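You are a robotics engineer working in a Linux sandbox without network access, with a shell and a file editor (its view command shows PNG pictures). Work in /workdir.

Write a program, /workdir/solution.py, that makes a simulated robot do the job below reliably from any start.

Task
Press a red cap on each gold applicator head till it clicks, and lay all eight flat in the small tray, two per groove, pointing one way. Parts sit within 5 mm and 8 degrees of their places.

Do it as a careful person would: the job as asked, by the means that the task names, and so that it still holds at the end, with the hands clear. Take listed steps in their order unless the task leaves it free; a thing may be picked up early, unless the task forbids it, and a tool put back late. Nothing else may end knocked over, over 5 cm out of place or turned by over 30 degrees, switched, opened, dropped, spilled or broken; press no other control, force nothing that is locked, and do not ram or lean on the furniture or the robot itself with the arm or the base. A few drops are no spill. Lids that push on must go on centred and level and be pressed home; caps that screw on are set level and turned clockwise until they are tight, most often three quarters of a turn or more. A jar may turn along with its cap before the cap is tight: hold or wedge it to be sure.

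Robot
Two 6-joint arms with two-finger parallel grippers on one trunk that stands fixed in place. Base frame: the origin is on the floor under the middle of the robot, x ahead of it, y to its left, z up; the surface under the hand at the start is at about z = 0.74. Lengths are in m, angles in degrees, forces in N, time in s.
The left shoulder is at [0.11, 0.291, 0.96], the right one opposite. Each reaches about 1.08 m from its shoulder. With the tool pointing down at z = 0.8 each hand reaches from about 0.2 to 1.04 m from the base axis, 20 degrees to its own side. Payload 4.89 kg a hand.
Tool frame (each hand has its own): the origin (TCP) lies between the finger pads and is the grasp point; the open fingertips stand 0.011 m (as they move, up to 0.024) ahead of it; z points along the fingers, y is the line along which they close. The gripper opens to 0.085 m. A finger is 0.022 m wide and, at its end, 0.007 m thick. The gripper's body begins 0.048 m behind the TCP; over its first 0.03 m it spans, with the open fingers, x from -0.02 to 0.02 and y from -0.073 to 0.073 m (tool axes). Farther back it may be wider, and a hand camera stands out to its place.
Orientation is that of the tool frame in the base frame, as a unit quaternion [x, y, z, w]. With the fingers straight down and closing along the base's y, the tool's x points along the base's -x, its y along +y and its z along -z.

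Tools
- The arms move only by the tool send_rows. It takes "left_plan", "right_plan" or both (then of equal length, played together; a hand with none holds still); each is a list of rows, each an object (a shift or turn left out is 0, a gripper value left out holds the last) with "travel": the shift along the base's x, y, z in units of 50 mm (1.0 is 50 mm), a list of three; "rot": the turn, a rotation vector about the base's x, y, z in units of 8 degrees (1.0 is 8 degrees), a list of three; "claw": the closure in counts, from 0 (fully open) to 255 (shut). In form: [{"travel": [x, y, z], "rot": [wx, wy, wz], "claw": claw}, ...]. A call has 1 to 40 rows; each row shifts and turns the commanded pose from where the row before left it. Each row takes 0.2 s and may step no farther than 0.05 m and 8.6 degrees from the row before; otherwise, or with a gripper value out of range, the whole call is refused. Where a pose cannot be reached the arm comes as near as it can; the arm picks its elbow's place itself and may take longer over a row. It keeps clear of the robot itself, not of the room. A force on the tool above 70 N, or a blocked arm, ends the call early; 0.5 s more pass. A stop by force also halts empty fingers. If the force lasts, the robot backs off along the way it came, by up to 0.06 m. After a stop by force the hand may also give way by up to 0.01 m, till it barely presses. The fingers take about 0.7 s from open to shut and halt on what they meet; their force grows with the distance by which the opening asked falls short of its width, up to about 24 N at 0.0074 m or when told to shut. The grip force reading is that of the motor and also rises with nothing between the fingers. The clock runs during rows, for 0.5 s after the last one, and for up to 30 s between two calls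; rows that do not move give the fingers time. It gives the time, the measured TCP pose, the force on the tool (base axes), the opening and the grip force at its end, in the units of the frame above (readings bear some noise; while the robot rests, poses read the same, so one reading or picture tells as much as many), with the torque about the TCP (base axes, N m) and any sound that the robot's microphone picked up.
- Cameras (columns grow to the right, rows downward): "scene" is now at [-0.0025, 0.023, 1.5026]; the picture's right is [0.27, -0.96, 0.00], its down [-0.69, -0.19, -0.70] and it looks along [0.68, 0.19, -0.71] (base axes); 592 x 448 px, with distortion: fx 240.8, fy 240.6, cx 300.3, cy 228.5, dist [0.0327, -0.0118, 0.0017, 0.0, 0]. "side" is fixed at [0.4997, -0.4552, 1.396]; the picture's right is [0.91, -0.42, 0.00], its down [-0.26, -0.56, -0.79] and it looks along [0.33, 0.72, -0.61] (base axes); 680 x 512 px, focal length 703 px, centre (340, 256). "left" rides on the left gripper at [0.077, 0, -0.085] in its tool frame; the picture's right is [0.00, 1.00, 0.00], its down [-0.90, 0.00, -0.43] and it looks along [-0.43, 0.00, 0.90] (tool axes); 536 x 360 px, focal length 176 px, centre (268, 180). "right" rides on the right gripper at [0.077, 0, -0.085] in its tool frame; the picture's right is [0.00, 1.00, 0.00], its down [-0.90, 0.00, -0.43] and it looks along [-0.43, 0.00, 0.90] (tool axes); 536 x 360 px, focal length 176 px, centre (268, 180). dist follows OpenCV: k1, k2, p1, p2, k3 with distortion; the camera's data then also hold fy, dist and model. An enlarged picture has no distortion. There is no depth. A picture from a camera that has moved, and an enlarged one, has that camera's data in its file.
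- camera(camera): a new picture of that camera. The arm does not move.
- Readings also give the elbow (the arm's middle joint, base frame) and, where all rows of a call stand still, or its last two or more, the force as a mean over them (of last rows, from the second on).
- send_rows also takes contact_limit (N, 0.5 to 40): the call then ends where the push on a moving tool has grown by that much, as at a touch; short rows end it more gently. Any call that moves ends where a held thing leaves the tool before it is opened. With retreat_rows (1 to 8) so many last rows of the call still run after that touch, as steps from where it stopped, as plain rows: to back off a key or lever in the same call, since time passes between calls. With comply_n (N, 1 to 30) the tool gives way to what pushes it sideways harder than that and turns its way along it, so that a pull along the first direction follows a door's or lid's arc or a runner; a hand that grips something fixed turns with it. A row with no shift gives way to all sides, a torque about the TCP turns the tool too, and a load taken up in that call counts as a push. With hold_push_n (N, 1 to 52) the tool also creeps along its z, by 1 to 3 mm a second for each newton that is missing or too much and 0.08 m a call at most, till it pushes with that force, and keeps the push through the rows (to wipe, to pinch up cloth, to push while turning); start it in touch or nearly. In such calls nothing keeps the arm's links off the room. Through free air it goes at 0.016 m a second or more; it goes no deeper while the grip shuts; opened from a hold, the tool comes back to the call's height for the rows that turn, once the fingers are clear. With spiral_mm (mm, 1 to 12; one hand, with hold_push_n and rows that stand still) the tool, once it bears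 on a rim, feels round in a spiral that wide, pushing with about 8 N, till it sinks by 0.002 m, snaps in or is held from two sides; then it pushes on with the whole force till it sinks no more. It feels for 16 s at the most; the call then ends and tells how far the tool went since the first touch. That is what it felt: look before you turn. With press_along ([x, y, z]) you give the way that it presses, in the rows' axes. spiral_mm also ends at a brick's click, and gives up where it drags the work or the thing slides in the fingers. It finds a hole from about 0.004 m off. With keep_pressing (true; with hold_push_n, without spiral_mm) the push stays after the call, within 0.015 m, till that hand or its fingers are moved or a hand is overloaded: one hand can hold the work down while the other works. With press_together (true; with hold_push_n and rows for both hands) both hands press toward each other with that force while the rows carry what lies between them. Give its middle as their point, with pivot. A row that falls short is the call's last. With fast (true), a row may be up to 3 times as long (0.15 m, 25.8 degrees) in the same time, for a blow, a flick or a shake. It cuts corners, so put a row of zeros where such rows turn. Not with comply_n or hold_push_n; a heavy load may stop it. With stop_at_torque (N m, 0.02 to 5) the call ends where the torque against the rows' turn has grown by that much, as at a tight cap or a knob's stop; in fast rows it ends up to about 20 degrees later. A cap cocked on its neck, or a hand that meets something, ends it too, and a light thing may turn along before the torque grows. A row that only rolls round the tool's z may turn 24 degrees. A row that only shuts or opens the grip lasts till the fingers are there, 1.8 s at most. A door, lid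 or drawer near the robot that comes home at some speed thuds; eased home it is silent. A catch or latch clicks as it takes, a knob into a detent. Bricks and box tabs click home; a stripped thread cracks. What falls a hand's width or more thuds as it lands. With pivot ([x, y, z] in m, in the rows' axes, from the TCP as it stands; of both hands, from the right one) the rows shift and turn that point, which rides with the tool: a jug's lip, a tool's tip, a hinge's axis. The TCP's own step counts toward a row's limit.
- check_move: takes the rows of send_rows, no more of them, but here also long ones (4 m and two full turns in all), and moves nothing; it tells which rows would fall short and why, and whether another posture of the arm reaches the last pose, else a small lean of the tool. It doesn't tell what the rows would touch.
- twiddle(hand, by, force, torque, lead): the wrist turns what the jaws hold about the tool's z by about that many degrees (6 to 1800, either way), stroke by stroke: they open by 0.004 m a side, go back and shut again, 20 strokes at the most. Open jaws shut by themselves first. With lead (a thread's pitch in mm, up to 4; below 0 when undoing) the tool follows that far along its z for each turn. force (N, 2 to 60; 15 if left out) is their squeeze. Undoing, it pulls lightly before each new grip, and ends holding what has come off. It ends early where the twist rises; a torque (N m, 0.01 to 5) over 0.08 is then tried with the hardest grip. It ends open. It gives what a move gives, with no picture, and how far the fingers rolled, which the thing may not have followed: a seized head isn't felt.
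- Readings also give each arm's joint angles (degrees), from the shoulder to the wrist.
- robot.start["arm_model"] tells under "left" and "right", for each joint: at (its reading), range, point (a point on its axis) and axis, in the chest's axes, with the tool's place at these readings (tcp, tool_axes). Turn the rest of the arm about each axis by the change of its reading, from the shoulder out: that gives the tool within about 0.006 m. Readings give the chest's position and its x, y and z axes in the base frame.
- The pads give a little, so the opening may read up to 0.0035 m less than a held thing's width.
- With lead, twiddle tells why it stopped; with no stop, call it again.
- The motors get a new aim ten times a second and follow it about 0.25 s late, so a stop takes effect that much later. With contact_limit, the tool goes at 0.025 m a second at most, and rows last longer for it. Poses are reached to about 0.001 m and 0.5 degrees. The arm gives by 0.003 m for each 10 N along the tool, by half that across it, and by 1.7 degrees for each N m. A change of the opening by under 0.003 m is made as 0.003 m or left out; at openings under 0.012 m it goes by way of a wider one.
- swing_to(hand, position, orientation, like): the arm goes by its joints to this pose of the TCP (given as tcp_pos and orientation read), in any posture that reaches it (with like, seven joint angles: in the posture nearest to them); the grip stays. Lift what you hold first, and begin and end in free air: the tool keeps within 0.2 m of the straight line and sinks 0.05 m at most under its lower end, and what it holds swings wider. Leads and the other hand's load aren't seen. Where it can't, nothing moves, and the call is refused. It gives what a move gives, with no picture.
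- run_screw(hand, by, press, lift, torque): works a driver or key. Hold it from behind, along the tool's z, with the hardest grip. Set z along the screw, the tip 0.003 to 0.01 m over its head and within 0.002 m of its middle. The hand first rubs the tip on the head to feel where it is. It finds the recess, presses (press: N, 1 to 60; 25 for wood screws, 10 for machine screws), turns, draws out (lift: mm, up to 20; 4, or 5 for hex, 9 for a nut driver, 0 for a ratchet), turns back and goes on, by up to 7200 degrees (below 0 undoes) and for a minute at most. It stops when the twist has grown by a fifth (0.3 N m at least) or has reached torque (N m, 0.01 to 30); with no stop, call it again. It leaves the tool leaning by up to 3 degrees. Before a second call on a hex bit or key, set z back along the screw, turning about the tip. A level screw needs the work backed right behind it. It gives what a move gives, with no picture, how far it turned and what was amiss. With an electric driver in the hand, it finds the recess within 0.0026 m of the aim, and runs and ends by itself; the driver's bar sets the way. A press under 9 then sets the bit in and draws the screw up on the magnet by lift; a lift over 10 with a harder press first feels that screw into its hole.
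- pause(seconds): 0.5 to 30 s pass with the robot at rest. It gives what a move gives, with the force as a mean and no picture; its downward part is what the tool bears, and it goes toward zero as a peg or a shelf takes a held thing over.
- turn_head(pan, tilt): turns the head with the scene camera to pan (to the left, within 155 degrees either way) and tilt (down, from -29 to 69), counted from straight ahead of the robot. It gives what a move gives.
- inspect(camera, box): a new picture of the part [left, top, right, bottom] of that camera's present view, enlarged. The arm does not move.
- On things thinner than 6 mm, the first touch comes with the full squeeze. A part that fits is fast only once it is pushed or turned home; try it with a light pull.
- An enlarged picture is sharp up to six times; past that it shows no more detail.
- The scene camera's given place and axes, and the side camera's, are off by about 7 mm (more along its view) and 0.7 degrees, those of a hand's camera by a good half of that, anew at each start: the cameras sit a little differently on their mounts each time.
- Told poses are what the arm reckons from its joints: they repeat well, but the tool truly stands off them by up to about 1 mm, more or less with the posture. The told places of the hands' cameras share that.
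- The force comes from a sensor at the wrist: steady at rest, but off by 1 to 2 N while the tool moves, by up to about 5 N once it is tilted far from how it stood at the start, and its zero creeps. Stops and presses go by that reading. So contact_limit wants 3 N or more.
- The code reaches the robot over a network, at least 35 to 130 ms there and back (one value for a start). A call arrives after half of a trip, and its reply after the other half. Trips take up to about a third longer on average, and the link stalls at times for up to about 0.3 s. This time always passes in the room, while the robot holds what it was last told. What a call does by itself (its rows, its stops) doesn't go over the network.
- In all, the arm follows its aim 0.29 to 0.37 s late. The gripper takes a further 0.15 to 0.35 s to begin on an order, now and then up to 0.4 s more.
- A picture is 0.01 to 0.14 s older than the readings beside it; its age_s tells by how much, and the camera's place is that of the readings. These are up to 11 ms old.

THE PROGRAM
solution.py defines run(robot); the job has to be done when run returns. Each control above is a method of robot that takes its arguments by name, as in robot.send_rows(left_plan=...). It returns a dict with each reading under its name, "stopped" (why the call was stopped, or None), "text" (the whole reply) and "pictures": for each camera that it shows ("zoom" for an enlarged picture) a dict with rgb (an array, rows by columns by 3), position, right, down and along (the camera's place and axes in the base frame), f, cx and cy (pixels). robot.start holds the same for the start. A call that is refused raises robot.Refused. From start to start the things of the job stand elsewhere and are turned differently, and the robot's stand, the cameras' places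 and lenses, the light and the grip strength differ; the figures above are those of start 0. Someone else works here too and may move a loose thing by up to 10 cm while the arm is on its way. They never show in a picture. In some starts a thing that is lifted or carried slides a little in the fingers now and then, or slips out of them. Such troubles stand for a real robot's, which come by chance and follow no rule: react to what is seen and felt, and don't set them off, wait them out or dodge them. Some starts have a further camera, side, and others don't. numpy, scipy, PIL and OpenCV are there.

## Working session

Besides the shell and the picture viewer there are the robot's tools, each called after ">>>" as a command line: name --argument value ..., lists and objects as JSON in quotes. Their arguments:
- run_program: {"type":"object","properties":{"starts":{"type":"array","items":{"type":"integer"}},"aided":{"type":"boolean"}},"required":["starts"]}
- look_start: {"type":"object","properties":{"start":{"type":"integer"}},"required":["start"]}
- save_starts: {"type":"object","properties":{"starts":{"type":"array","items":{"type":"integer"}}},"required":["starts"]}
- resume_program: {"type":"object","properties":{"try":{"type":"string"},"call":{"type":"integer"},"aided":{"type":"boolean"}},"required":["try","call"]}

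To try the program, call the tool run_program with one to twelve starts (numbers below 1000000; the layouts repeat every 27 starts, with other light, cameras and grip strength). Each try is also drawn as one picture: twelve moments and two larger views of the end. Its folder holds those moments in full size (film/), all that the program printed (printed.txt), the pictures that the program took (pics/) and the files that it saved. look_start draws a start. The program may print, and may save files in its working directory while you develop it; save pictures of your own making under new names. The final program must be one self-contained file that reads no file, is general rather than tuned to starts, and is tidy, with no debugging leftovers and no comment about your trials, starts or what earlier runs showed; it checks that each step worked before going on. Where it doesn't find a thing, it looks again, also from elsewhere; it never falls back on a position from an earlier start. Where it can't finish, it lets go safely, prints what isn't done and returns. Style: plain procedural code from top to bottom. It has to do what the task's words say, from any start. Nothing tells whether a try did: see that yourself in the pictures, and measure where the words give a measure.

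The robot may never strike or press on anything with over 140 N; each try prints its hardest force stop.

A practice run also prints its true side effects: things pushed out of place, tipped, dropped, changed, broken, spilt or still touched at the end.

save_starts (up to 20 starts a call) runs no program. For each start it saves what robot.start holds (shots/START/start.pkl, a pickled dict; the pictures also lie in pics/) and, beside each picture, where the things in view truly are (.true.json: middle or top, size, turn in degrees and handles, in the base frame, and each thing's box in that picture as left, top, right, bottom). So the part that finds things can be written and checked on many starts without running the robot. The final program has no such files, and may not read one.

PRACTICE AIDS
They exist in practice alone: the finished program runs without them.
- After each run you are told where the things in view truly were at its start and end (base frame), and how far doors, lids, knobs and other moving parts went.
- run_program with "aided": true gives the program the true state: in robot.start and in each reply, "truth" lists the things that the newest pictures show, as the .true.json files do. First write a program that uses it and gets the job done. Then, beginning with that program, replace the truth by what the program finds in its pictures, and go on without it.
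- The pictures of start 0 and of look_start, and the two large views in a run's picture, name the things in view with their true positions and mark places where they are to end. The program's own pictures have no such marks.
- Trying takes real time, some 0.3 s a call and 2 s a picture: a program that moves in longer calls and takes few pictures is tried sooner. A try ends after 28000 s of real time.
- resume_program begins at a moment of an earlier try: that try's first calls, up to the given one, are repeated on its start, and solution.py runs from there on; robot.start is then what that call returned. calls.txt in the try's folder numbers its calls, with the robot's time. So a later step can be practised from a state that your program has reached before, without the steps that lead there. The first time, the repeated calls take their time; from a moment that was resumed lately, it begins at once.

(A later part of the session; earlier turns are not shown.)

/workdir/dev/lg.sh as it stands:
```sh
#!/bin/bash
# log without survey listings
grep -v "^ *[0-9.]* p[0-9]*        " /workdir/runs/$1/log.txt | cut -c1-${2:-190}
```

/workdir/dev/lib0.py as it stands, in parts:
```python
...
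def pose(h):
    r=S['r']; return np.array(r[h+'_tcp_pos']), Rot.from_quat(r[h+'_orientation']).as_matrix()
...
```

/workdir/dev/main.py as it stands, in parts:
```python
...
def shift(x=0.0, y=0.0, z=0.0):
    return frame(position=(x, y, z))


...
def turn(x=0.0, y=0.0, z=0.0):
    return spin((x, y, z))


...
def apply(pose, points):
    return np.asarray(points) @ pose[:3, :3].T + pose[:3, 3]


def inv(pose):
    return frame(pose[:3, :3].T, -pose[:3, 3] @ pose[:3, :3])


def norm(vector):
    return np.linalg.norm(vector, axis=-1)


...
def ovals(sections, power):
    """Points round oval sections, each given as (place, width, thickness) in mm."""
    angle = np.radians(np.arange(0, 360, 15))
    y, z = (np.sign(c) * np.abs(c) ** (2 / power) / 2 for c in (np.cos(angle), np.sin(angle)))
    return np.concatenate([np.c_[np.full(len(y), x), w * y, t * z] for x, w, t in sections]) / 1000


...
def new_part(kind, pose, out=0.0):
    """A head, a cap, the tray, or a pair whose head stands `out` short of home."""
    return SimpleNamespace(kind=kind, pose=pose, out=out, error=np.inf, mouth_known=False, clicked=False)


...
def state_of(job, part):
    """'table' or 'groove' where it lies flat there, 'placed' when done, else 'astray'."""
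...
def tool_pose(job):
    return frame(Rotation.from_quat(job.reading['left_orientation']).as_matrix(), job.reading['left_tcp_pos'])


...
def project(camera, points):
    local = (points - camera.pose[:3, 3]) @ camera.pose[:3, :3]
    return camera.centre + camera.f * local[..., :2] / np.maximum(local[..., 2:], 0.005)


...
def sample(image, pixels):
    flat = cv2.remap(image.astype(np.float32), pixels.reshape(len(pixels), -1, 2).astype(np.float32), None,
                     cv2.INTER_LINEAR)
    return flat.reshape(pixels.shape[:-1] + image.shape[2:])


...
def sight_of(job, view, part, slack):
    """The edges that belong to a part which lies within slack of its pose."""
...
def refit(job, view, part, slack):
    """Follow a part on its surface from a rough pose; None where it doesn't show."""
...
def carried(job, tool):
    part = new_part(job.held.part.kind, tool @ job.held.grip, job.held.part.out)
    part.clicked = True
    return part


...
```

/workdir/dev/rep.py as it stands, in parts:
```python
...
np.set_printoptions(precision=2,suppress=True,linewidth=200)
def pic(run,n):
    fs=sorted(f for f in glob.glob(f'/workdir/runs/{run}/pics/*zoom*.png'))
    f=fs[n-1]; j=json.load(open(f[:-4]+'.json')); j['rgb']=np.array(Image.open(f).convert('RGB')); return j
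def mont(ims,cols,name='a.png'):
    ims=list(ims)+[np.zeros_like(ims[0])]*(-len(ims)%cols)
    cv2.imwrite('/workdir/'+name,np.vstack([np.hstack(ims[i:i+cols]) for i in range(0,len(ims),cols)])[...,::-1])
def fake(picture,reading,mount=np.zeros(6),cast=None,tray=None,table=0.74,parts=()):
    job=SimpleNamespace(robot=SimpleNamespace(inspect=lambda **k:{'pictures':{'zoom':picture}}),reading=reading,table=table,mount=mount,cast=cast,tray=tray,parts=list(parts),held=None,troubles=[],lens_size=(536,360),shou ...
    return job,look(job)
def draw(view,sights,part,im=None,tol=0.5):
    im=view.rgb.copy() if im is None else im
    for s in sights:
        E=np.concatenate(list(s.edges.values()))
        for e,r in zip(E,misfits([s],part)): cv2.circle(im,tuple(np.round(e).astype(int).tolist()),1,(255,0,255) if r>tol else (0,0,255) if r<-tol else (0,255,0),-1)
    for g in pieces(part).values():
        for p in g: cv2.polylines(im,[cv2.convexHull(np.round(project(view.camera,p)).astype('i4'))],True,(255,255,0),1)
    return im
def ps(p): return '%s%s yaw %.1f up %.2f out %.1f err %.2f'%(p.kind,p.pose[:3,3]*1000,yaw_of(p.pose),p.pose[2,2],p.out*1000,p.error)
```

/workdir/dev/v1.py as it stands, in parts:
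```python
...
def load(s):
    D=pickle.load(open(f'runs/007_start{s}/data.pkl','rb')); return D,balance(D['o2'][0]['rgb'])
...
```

View /workdir/a.png

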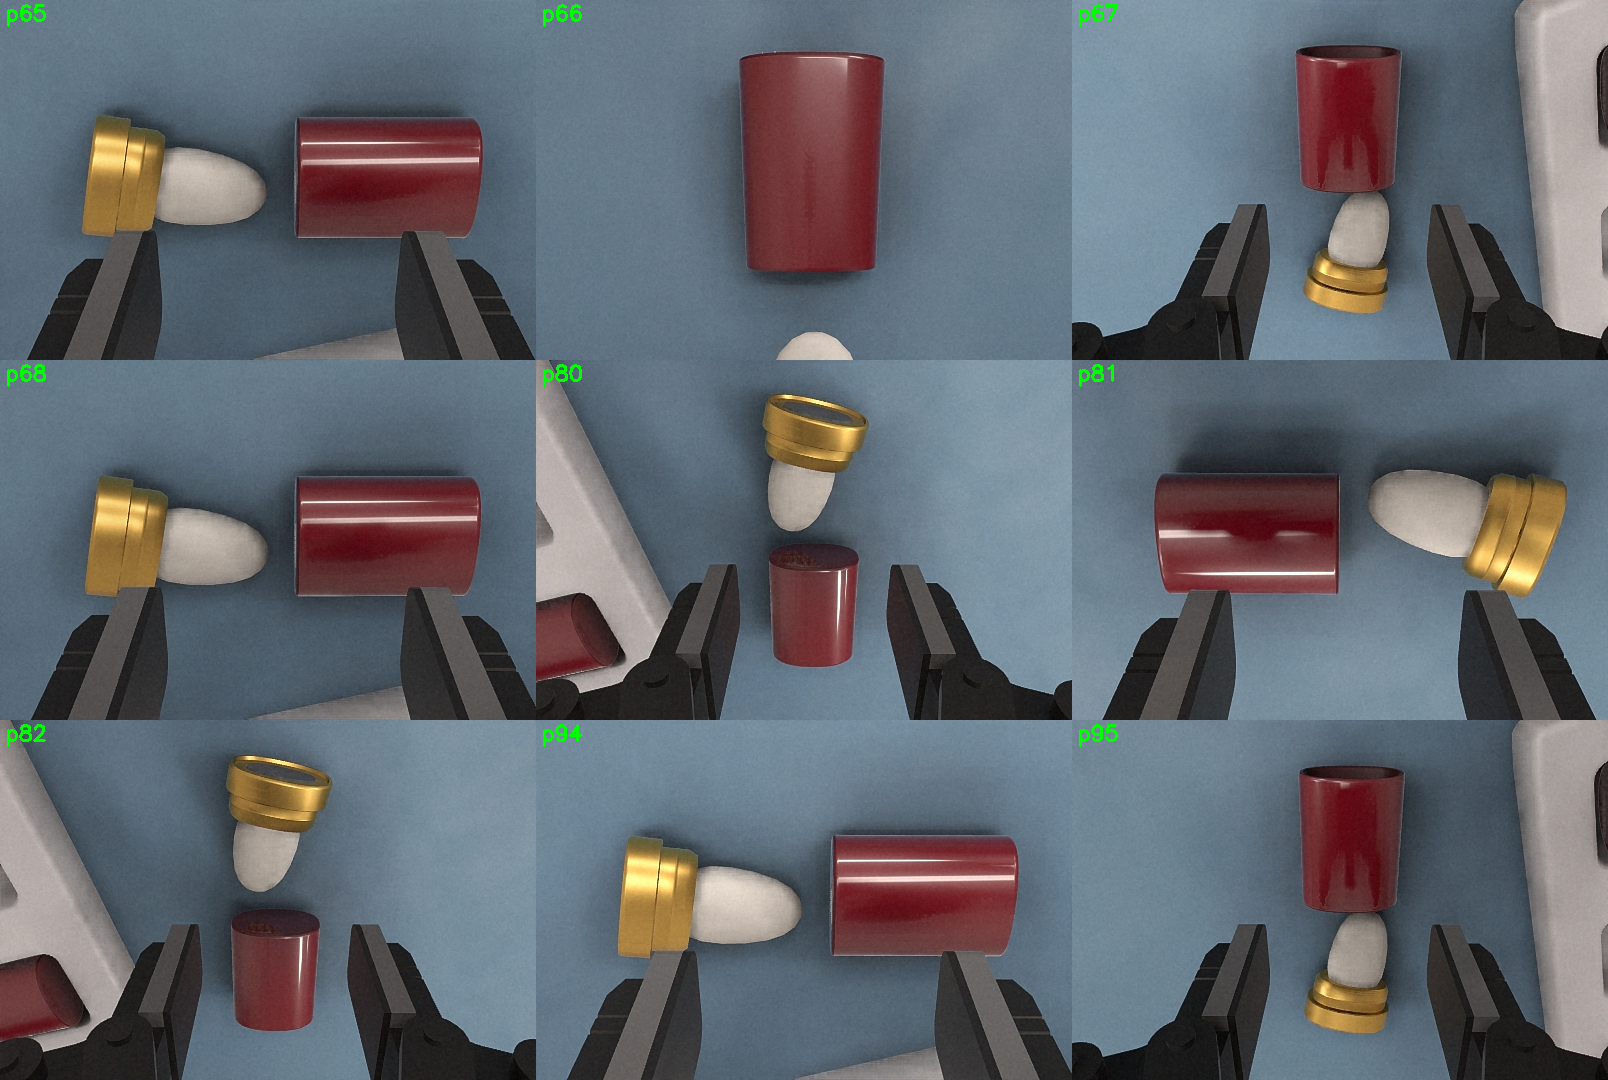

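```bash
cd /workdir/dev; python3 - <<'E'
s=open('rep.py').read()
s=s.replace("""fs=sorted(f for f in glob.glob(f'/workdir/runs/{run}/pics/*zoom*.png'))""","""fs=_FS.setdefault(run,None) or sorted(glob.glob(f'/workdir/runs/{run}/pics/*zoom*.png'),key=lambda f:int(f.split('/')[-1].split('_')[0])); _FS[run]=fs""").replace("def pic(","_FS={}\ndef pic(")
s+='''
_RC={}
def rec(run):
    if run not in _RC: _RC[run]=pickle.load(open(f'/workdir/runs/{run}/rec.pkl','rb'))
    return _RC[run]
def replay(run,n):
    r=rec(run)[n-1]; job,v=fake(pic(run,n),r['reading'],r['mount'],r['cast'],r['tray'],r['table'],r['parts']); job.held=r['held']; return job,v,r
def truepart(t):
    k='head' if 'head' in t['name'] else 'cap'
    return new_part(k,shift(*t['centre'])@turn(z=t['yaw']-90)@turn(y=t['tilt']-90))
'''
open('rep.py','w').write(s)
E
cat > t3.py <<'E'
from rep import *
rows={0:[],1:[]}
for run in sys.argv[1:]:
    last=None
    for r in rec(run):
        p=r['subject']
        if r['who']!='examine' or p is None or p.kind!='cap' or not r['truth']: continue
        T=[t for t in r['truth'] if 'cap' in t['name']]
        if not T: continue
        t=min(T,key=lambda t:norm(p.pose[:3,3]-t['centre']))
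        if norm(p.pose[:3,3]-t['centre'])>0.01: continue
        c=truepart(t); job,v,_=replay(run,r['n']); f=refit(job,v,c,0.01)
        if f is None: continue
        eye=apply(inv(f.pose),v.camera.pose[:3,3]); s=(abs(eye[0])-0.021)/norm(eye)
        if s<0.1: continue
        # strip: body top (last 12 mm) then face
        ys=np.linspace(-.018,.018,108); sg=np.sign(eye[0])
        P=np.array([[[sg*.021,y,z] for y in ys] for z in np.linspace(.016,-.012,84)])
        im=sample(v.rgb,project(v.camera,apply(f.pose,P))).astype('u1').copy()
        cv2.putText(im,'%s:%d %.2f'%(run.split('start')[1],r['n'],s),(0,10),0,0.35,(255,255,255),1)
        rows[int(sg>0)].append(im)
print(len(rows[0]),len(rows[1]))
mont(rows[0]+[np.zeros_like(rows[0][0])]*(-len(rows[0])%14+14)+rows[1],14)
E
python3 t3.py 009_start1 009_start5 009_start11
```

```text
13 11
```

View /workdir/a.png

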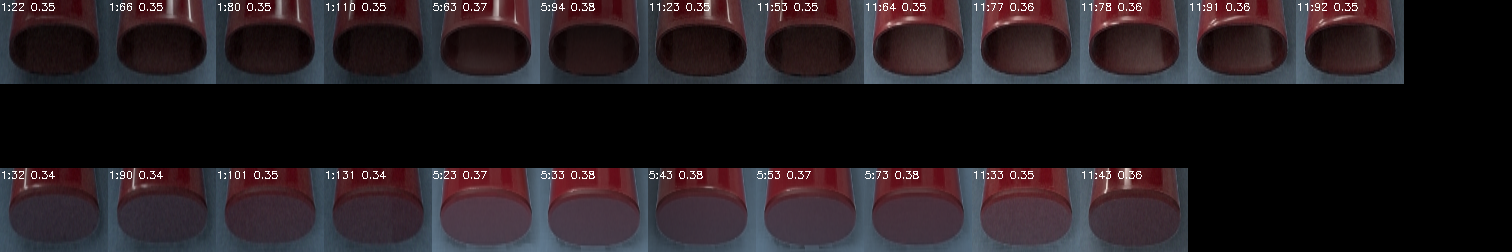

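```bash
cd /workdir/dev; cat > t4.py <<'E'
from rep import *
for run in sys.argv[1:]:
    for r in rec(run):
        p=r['subject']
        if r['who']!='examine' or p is None or p.kind!='cap' or not r['truth']: continue
        T=[t for t in r['truth'] if 'cap' in t['name']]
        if not T: continue
        t=min(T,key=lambda t:norm(p.pose[:3,3]-t['centre']))
        if norm(p.pose[:3,3]-t['centre'])>0.01: continue
        c=truepart(t); job,v,_=replay(run,r['n']); f=refit(job,v,c,0.01)
        if f is None: continue
        eye=apply(inv(f.pose),v.camera.pose[:3,3]); s=(abs(eye[0])-0.021)/norm(eye)
        if s<0.1: continue
        sg=np.sign(eye[0])
        face=ovals([(sg*21,w,w*0.5) for w in (12,16,20,23)],2.4)
        F=sample(cv2.GaussianBlur(v.rgb,(0,0),1),project(v.camera,apply(f.pose,face)))
        tab=np.median(v.rgb[v.table],0); red=np.median(v.rgb[v.masks['red']],0)
        print(run,r['n'],'OPEN ' if sg<0 else 'shut ',state_of(job,f),'%.2f'%s,'lo/tab',np.percentile(F,20,axis=0)/tab,'lo/hi',np.percentile(F,15,axis=0)/np.percentile(F,85,axis=0),'lo/red',np.percentile(F,20,axis=0)/red,'B/R %.2f'%np.median(F[:,2]/F[:,0]/tab[2]*tab[1]))
E
python3 t4.py 009_start1 009_start5 009_start11 | sort -k3,3
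```

```text
009_start1 110 OPEN  table 0.35 lo/tab [0.26 0.11 0.1 ] lo/hi [0.6  0.53 0.55] lo/red [0.26 0.26 0.26] B/R 0.51
009_start1 22 OPEN  table 0.35 lo/tab [0.27 0.11 0.1 ] lo/hi [0.65 0.56 0.58] lo/red [0.28 0.26 0.25] B/R 0.49
009_start1 66 OPEN  table 0.35 lo/tab [0.29 0.12 0.11] lo/hi [0.56 0.46 0.44] lo/red [0.29 0.28 0.27] B/R 0.50
009_start1 80 OPEN  table 0.35 lo/tab [0.29 0.11 0.1 ] lo/hi [0.57 0.46 0.47] lo/red [0.28 0.26 0.26] B/R 0.49
009_start11 23 OPEN  table 0.35 lo/tab [0.3  0.12 0.11] lo/hi [0.59 0.49 0.47] lo/red [0.29 0.25 0.25] B/R 0.46
009_start11 53 OPEN  table 0.35 lo/tab [0.32 0.16 0.13] lo/hi [0.63 0.57 0.58] lo/red [0.31 0.34 0.32] B/R 0.49
009_start11 64 OPEN  table 0.35 lo/tab [0.5  0.23 0.21] lo/hi [0.57 0.43 0.44] lo/red [0.46 0.47 0.48] B/R 0.57
009_start11 77 OPEN  table 0.36 lo/tab [0.48 0.22 0.19] lo/hi [0.55 0.38 0.4 ] lo/red [0.41 0.43 0.42] B/R 0.56
009_start11 78 OPEN  table 0.36 lo/tab [0.48 0.22 0.19] lo/hi [0.55 0.38 0.4 ] lo/red [0.41 0.41 0.41] B/R 0.56
009_start11 91 OPEN  table 0.36 lo/tab [0.37 0.15 0.14] lo/hi [0.52 0.36 0.37] lo/red [0.34 0.3  0.3 ] B/R 0.54
009_start11 92 OPEN  table 0.35 lo/tab [0.38 0.16 0.14] lo/hi [0.5  0.38 0.38] lo/red [0.35 0.32 0.32] B/R 0.53
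009_start5 63 OPEN  table 0.37 lo/tab [0.29 0.13 0.11] lo/hi [0.55 0.44 0.45] lo/red [0.32 0.33 0.31] B/R 0.50
009_start5 94 OPEN  table 0.38 lo/tab [0.27 0.14 0.12] lo/hi [0.62 0.6  0.62] lo/red [0.27 0.31 0.29] B/R 0.52
009_start1 101 shut  table 0.35 lo/tab [0.83 0.46 0.49] lo/hi [0.94 0.89 0.91] lo/red [0.77 1.04 1.22] B/R 0.77
009_start1 131 shut  table 0.34 lo/tab [0.81 0.44 0.47] lo/hi [0.93 0.84 0.88] lo/red [0.76 1.05 1.22] B/R 0.76
009_start1 32 shut  table 0.34 lo/tab [0.75 0.5  0.52] lo/hi [0.93 0.92 0.94] lo/red [0.74 1.46 1.64] B/R 0.89
009_start1 90 shut  table 0.34 lo/tab [0.74 0.5  0.53] lo/hi [0.92 0.92 0.93] lo/red [0.73 1.43 1.61] B/R 0.90
009_start11 33 shut  table 0.35 lo/tab [0.81 0.5  0.52] lo/hi [0.93 0.93 0.94] lo/red [0.75 1.03 1.19] B/R 0.76
009_start11 43 shut  table 0.36 lo/tab [0.63 0.39 0.41] lo/hi [0.91 0.89 0.89] lo/red [0.63 0.86 1.  ] B/R 0.77
009_start5 23 shut  table 0.37 lo/tab [0.79 0.49 0.5 ] lo/hi [0.94 0.96 0.96] lo/red [0.85 1.23 1.41] B/R 0.78
009_start5 33 shut  table 0.38 lo/tab [0.73 0.45 0.47] lo/hi [0.96 0.94 0.93] lo/red [0.79 1.2  1.33] B/R 0.81
009_start5 43 shut  table 0.38 lo/tab [0.7  0.44 0.47] lo/hi [0.9  0.9  0.91] lo/red [0.67 0.98 1.14] B/R 0.81
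009_start5 53 shut  table 0.37 lo/tab [0.72 0.46 0.47] lo/hi [0.96 0.93 0.93] lo/red [0.77 1.26 1.38] B/R 0.82
009_start5 73 shut  table 0.38 lo/tab [0.77 0.45 0.46] lo/hi [0.96 0.96 0.96] lo/red [0.74 1.   1.16] B/R 0.75
```

```bash
cd /workdir; dev/lg.sh 009_start1 185 | grep -B7 -A3 '!!'
```

```text
 189.9 p036    gap asked 0.0 got 50.5 force 35.8
 191.2 p036    gap asked 62.5 got 62.3 force 0.1
 191.2 p036 LAY pair[750.9 332.6 748.7] yaw -26.1 up 1.00 out 0.0 err 0.21 table
 195.2 p037   examine pair[752.8 333.4 748.7] yaw -26.5 up 1.00 out 0.0 err 0.14 table moved [1.8 0.8 0. ] 0.4   TRUE-est [-1.4  0.4  0.3] dyaw 0.5 tilt 90 (est 90)
 195.2 p037   grasp cost 0.0 open 45.0 lean [ 0. -0.] roll -30 room 59 q7 -30.2
 198.7 p037    descend missing 0.0 err [ 0.4 -0.5 -0.5] F [-0.1, 0.1, 0.5]
 200.8 p037    gap asked 25.5 got 30.7 force 21.0
 204.1 p038 !! in follow_tray : the tray is not where it was
 210.3 p038    descend missing 0.0 err [ 1.  -0.2  1.3] F [0.1, -0.4, 2.7]
 211.5 p038    gap asked 42.7 got 42.0 force 0.0
 211.5 p038   put pair[784.  324.  748.7] yaw -30.3 up 1.00 out 0.0 err 0.14
--
 238.2 p048    gap asked 0.0 got 50.5 force 35.6
 239.4 p048    gap asked 62.5 got 62.3 force 0.0
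 239.4 p048 LAY pair[783.8 323.5 748.7] yaw -29.9 up 1.00 out 0.0 err 0.08 table
 243.5 p049   examine pair[785.3 322.3 748.7] yaw -29.9 up 1.00 out 0.0 err 0.14 table moved [ 1.5 -1.2  0. ] 0.0   TRUE-est [-0.8  0.7  0.3] dyaw -0.1 tilt 90 (est 90)
 243.5 p049   grasp cost 0.0 open 45.0 lean [ 0. -0.] roll -33 room 65 q7 -33.3
 246.9 p049    descend missing 0.0 err [-0.3 -0.3 -0.1] F [-0.2, -0.3, 0.5]
 248.9 p049    gap asked 25.5 got 30.7 force 21.0
 252.4 p050 !! in follow_tray : the tray is not where it was
 259.9 p050    descend missing 2.1 err [ 0.2 -0.5  2.1] F [-0.2, 0.0, -0.1]
 261.2 p050    gap asked 42.7 got 42.0 force 0.1
 261.2 p050   put pair[784.  324.  748.7] yaw -30.2 up 1.00 out 0.0 err 0.14
--
 333.3 p067   examine head[660.5   0.2 746.5] yaw 70.6 up 0.99 out 0.0 err 0.15 table moved [-1.2  0.3  0. ] 0.3   TRUE-est [-0.5  0.8  0.5] dyaw 0.4 tilt 99 (est 99)
 333.3 p067   grasp cost 0.9 open 45.0 lean [-9.4  3.3] roll -87 room 44 q7 -87.0
 336.9 p067    descend missing 0.0 err [-0.  -0.  -0.4] F [0.2, 0.0, 0.2]
 338.8 p067    gap asked 25.5 got 31.3 force 21.5
 343.2 p068   hold head shift [  5.7  -0.  -11.1] pitch 13.3 err 1.09 (was 1.25)  TRUE-est [-1.7 -0.7  1.3] dyaw 1.3 tilt 90 (est 91)
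 343.2 p069   examine cap[772.5  -1.4 748.7] yaw 179.7 up 1.00 out 0.0 err 0.15 table moved [ 0.  -0.1  0. ] 0.0 mouth  TRUE-est [-0.5  1.4  0.3] dyaw 0.3 tilt 90 (est 90)
 347.3 p069    descend missing 0.0 err [ 0.7 -0.9  2.2] F [-0.8, 0.3, 3.4]
 347.3 p069 !! in insert : the head did not come down on the table
 354.2 p069    descend missing 1.3 err [ 0.3 -0.4  1.3] F [-0.3, -0.2, 1.0]
 355.5 p069    gap asked 43.3 got 42.9 force 0.2
 355.5 p069   put head[736.  -72.  746.5] yaw 179.7 up 0.99 out 0.0 err 0.15
--
 844.9 p143 MOVE_ASIDE pair[824.5 103.5 751.7] yaw -89.8 up 1.00 out 0.0 err 0.11 groove
 848.7 p144   examine pair[824.3 103.4 751.7] yaw -89.3 up 1.00 out 0.6 err 0.26 placed moved [-0.3 -0.1  0. ] 0.6   TRUE-est [-1.3  0.9  0.3] dyaw -0.7 tilt 90 (est 90)
 874.3 p151 SURVEY tray[797.9 126.1 739.7] yaw 0.1 up 1.00 out 0.0 err 0.16 wall [  0. 100.] 0.584 {'head': 0, 'cap': 0, 'pair': 8} cpu 9.1
 874.3 p151 MOVE_ASIDE pair[824.8 103.5 751.7] yaw -90.0 up 1.00 out 0.0 err 0.11 groove
 878.2 p152   examine pair[824.2 103.9 751.7] yaw -89.3 up 1.00 out 0.5 err 0.24 groove moved [-0.6  0.4  0. ] 0.7   TRUE-est [-1.2  0.4  0.3] dyaw -0.7 tilt 90 (est 90)
 878.2 p152   grasp cost 23.1 open 64.5 lean [ 0. -0.] roll 14 room 71 q7 13.0
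 882.1 p152    descend missing 3.0 err [-0.1  0.2  3. ] F [-0.5, 0.7, 1.4]
 882.1 p152 !! in straddle : the fingers met something on the way down
 907.9 p159 SURVEY tray[797.9 126.  739.7] yaw 0.1 up 1.00 out 0.0 err 0.13 wall [  0. 100.] 0.584 {'head': 0, 'cap': 0, 'pair': 8} cpu 9.4
 907.9 p159 MOVE_ASIDE pair[824.9 103.3 751.7] yaw -90.0 up 1.00 out 0.0 err 0.11 groove
 911.8 p160   examine pair[824.2 103.8 751.7] yaw -89.2 up 1.00 out 0.5 err 0.26 groove moved [-0.7  0.5  0. ] 0.8   TRUE-est [-1.3  0.5  0.3] dyaw -0.8 tilt 90 (est 90)
 911.8 p160   grasp cost 23.1 open 64.5 lean [ 0. -0.] roll 14 room 71 q7 13.4
 914.7 p160    descend missing 0.0 err [ 0.5 -0.5  2.5] F [-1.0, -0.5, 4.1]
 916.0 p160    gap asked 45.0 got 46.4 force 6.6
 919.8 p160 !! in send : the part slipped out of the fingers
 943.4 p167 SURVEY tray[797.8 126.5 739.7] yaw 0.2 up 1.00 out 0.0 err 0.13 wall [  0. 100.] 0.584 {'head': 0, 'cap': 0, 'pair': 8} cpu 7.8
 943.4 p167 MOVE_ASIDE pair[824.9 103.9 751.7] yaw -89.8 up 1.00 out 0.0 err 0.11 groove
 947.3 p168   examine pair[824.5 104.2 751.7] yaw -89.1 up 1.00 out 0.4 err 0.27 groove moved [-0.4  0.3  0. ] 0.7   TRUE-est [-1.6  0.   0.3] dyaw -0.9 tilt 90 (est 90)
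 947.3 p168   grasp cost 23.1 open 64.4 lean [ 0. -0.] roll 14 room 71 q7 13.7
 951.1 p168    descend missing 3.2 err [-0.2  0.5  3.3] F [-0.5, 0.2, 1.3]
 951.1 p168 !! in straddle : the fingers met something on the way down
 977.4 p175 SURVEY tray[797.9 126.6 739.7] yaw 0.3 up 1.00 out 0.0 err 0.13 wall [ -1.2 100. ] 0.573 {'head': 0, 'cap': 0, 'pair': 8} cpu 9.9
 977.4 p175 MOVE_ASIDE pair[824.8 103.9 751.7] yaw -89.9 up 1.00 out 0.0 err 0.09 groove
 981.2 p176   examine pair[824.3 104.2 751.7] yaw -89.2 up 1.00 out 0.4 err 0.23 groove moved [-0.6  0.3  0. ] 0.7   TRUE-est [-1.3 -0.   0.3] dyaw -0.8 tilt 90 (est 90)
 981.2 p176   grasp cost 23.1 open 64.4 lean [ 0. -0.] roll 14 room 71 q7 13.0
 985.2 p176    descend missing 2.7 err [0.4 0.5 2.8] F [-0.4, 0.5, 1.2]
 985.2 p176 !! in straddle : the fingers met something on the way down
1010.8 p183 SURVEY tray[797.8 126.5 739.7] yaw 0.3 up 1.00 out 0.0 err 0.12 wall [  0. 100.] 0.584 {'head': 0, 'cap': 0, 'pair': 8} cpu 9.3
1010.8 p183 real 980 cpu 92
```

```bash
cd /workdir; dev/lg.sh 009_start1 185 | grep -E -A9 "LAY" | grep -E "tray tray|hold|examine pair.*(placed|groove)|!!|ADOPT"; cd dev; cat > t5.py <<'E'
from rep import *
ims=[]
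run=sys.argv[1]
for n in map(int,sys.argv[2:]):
    job,v,r=replay(run,n)
    t=refit(job,v,job.tray,0.015); sg=sight_of(job,v,t or job.tray,0.003)
    print(n,r['who'],t and ps(t),ps(job.tray),[x['centre'] for x in r['truth'] or [] if 'tray' in x['name']])
    ims.append(draw(v,[sg] if sg else [],t or job.tray))
    m=np.dstack([v.masks['white'],v.table,v.hidden]).astype('u1')*255; ims.append(m)
mont(ims,2)
E
python3 t5.py 009_start1 38 50 28
```

```text
 142.1 p029   tray tray[797.  127.6 739.7] yaw -0.2 up 1.00 out 0.0 err 0.24 moved [-1.  -0.8  0. ] 0.24  TRUE-est [-1.   1.4  7.3] dyaw 0.2 tilt 0 (est 90)
 142.1 p030   hold pair shift [ 1.5 -0.  -0.7] pitch 1.8 err 0.13 (was 0.76)  TRUE-est [-0.  -0.1  0.4] dyaw -0.3 tilt 90 (est 90)
 148.8 p031   examine pair[877.5 100.8 751.7] yaw -90.4 up 1.00 out 0.0 err 0.14 placed moved [-0.4 -0.2  0. ] 0.2   TRUE-est [-0.5  0.2  0.3] dyaw 0.4 tilt 90 (est 90)
 204.1 p038 !! in follow_tray : the tray is not where it was
 252.4 p050 !! in follow_tray : the tray is not where it was
 301.4 p062   tray tray[796.5 127.8 739.7] yaw -0.5 up 1.00 out 0.0 err 0.17 moved [-1.5  0.6  0. ] 0.21  TRUE-est [-0.5  1.2  7.3] dyaw 0.5 tilt 0 (est 90)
 301.4 p063   hold pair shift [ 0.4 -0.  -1.1] pitch 1.0 err 0.16 (was 0.28)  TRUE-est [-0.6  0.3  1.2] dyaw 0.1 tilt 90 (est 90)
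 307.6 p064   examine pair[877.5 153.  751.7] yaw -90.4 up 1.00 out 0.0 err 0.11 placed moved [-0.2 -0.3  0. ] 0.1   TRUE-est [-0.5  1.   0.3] dyaw 0.4 tilt 90 (est 90)
 448.3 p087   tray tray[796.8 127.1 739.7] yaw -0.1 up 1.00 out 0.0 err 0.22 moved [-0.9  0.2  0. ] 0.25  TRUE-est [-0.8  0.9  7.3] dyaw 0.1 tilt 0 (est 90)
 448.3 p088   hold pair shift [ 3.9  0.  -1.6] pitch 4.4 err 0.18 (was 1.87)  TRUE-est [-0.2 -2.4 -0.6] dyaw 0.2 tilt 89 (est 90)
 448.3 p088   ADOPTED slide
 514.9 p096   tray tray[796.9 127.6 739.7] yaw -0.3 up 1.00 out 0.0 err 0.17 moved [0.1 0.5 0. ] 0.22  TRUE-est [-0.9  0.4  7.3] dyaw 0.3 tilt 0 (est 90)
 514.9 p097   hold pair shift [-0.1 -0.   0.4] pitch 0.2 err 0.31 (was 0.32)  TRUE-est [-0.6  1.2  1.3] dyaw 0.2 tilt 90 (est 90)
 525.6 p099   examine pair[823.9 154.4 751.7] yaw -90.4 up 1.00 out 0.0 err 0.81 placed moved [-0.2 -0.9  0. ] 0.1   TRUE-est [-0.9  1.6  0.3] dyaw 0.4 tilt 90 (est 90)
 609.2 p107   tray tray[797.  128.  739.7] yaw -0.2 up 1.00 out 0.0 err 0.24 moved [0.1 0.4 0. ] 0.13  TRUE-est [-1.  -0.   7.3] dyaw 0.2 tilt 0 (est 90)
 609.2 p108   hold pair shift [0.5 0.  1.2] pitch -1.3 err 0.26 (was 0.74)  TRUE-est [-0.7  1.3 -0. ] dyaw 0.3 tilt 90 (est 90)
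 615.6 p109   examine pair[769.5 102.7 751.7] yaw -90.5 up 1.00 out 0.0 err 0.11 placed moved [-0.4  0.9  0. ] 0.3   TRUE-est [-0.5  0.3  0.3] dyaw 0.5 tilt 90 (est 90)
 667.9 p116   tray tray[797.  127.9 739.7] yaw -0.2 up 1.00 out 0.0 err 0.19 moved [ 0.  -0.1  0. ] 0.02  TRUE-est [-1.   0.1  7.3] dyaw 0.2 tilt 0 (est 90)
 667.9 p117   hold pair shift [-0.1 -0.  -0.3] pitch -0.8 err 0.17 (was 0.26)  TRUE-est [-0.2  0.8  1.5] dyaw 0.1 tilt 90 (est 90)
 678.2 p119   examine pair[769.8 153.8 751.7] yaw -90.4 up 1.00 out 0.0 err 0.84 placed moved [-0.3 -0.9  0. ] 0.2   TRUE-est [-0.8  2.2  0.3] dyaw 0.4 tilt 90 (est 90)
 766.5 p128   tray tray[797.8 127.2 739.7] yaw -0.1 up 1.00 out 0.0 err 0.36 moved [ 0.8 -0.7  0. ] 0.14  TRUE-est [-1.8  0.8  7.3] dyaw 0.1 tilt 0 (est 90)
 766.5 p129   hold pair shift [ 2.6  0.  -1.7] pitch 1.8 err 0.22 (was 0.95)  TRUE-est [ 53.2   1.  -31.6] dyaw 0.5 tilt 90 (est 90)
 772.8 p130   examine pair[715.6 100.1 751.7] yaw -89.9 up 1.00 out 0.0 err 0.11 placed moved [-1.2 -0.9  0. ] 0.1   TRUE-est [53.4  2.9  0.3] dyaw -0.1 tilt 90 (est 90)
 821.9 p137   tray tray[796.9 126.9 739.7] yaw 0.1 up 1.00 out 0.0 err 0.36 moved [-0.9 -0.3  0. ] 0.15  TRUE-est [-0.9  1.1  7.3] dyaw -0.1 tilt 0 (est 90)
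 821.9 p138   hold pair shift [ 1.   0.  -1.3] pitch 1.8 err 0.18 (was 0.27)  TRUE-est [-0.8  0.2  0.7] dyaw -0.2 tilt 90 (est 90)
 828.0 p139   examine pair[715.4 151.9 751.7] yaw -90.0 up 1.00 out 0.0 err 0.09 placed moved [-0.5 -0.8  0. ] 0.1   TRUE-est [-0.4  1.1  0.3] dyaw -0.0 tilt 90 (est 90)
38 follow_tray None tray[796.95 127.64 739.72] yaw -0.2 up 1.00 out 0.0 err 0.24 [[0.796, 0.129, 0.747]]
50 follow_tray None tray[797.87 127.03 739.72] yaw -0.3 up 1.00 out 0.0 err 0.14 [[0.796, 0.129, 0.747]]
28 examine None tray[797.99 128.48 739.72] yaw 0.1 up 1.00 out 0.0 err 0.14 [[0.796, 0.129, 0.747]]
```

View /workdir/a.png

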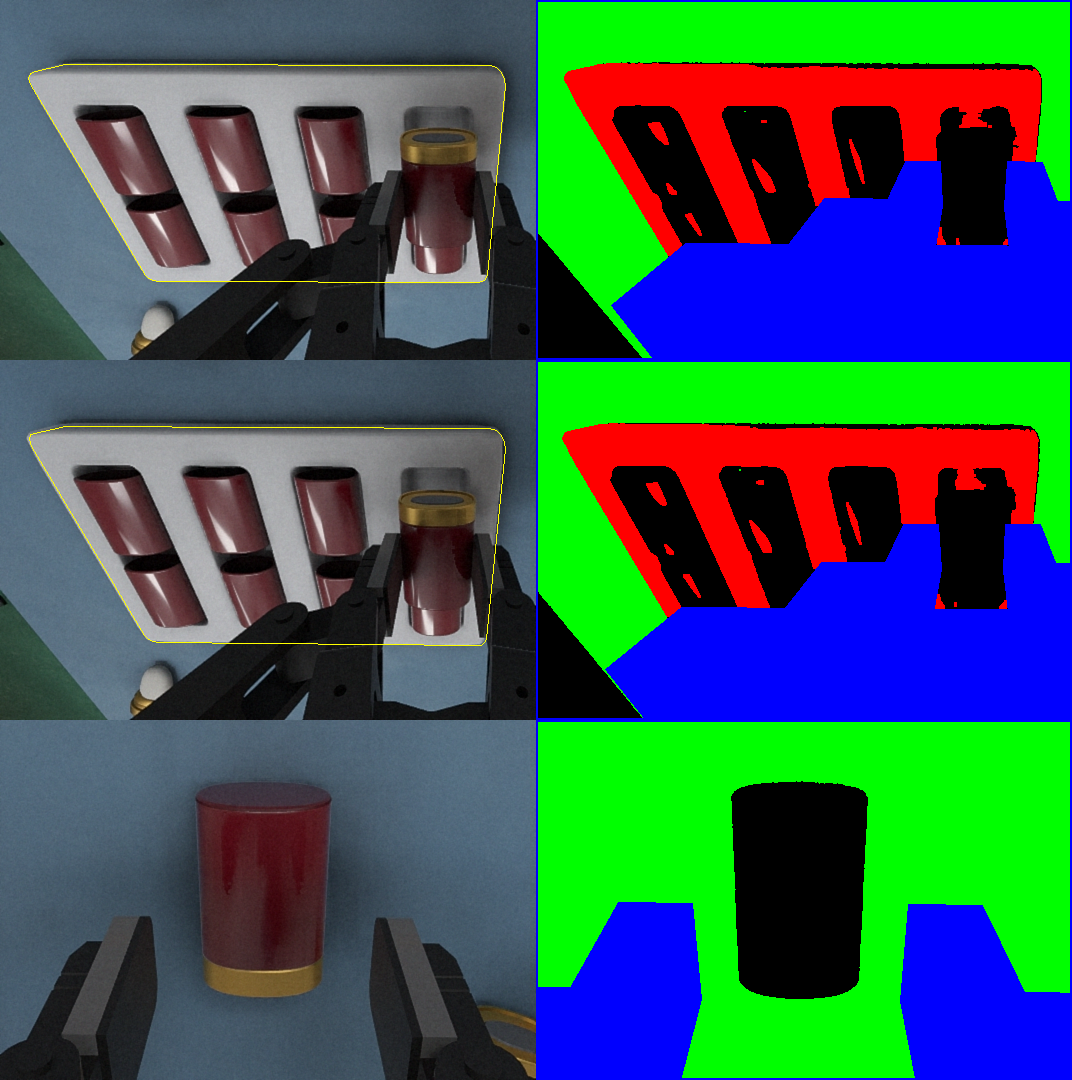

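```bash
cd /workdir/dev; cat > t6.py <<'E'
from rep import *
ims=[]
for a in sys.argv[1:]:
    run,n=a.split(':'); job,v,r=replay(run,int(n))
    tool=tool_pose(job); e=carried(job,tool); sg=sight_of(job,v,e,0.008)
    im=v.rgb.copy()
    for c,col in (('gold',(255,128,0)),('white',(0,255,255)),('red',(255,255,255))):
        cv2.drawContours(im,cv2.findContours(v.masks[c].astype('u1'),cv2.RETR_LIST,cv2.CHAIN_APPROX_NONE)[0],-1,col,1)
    im[v.hidden]//=2
    im=draw(v,[sg],e,im); cv2.putText(im,a,(5,20),0,0.6,(0,255,0),2); ims.append(im)
mont(ims,3)
E
python3 t6.py 009_start1:24 009_start1:68 009_start1:82 009_start1:123 009_start5:25 009_start5:45 009_start11:55 009_start1:88 009_start5:76
```

```text
(no output)
```

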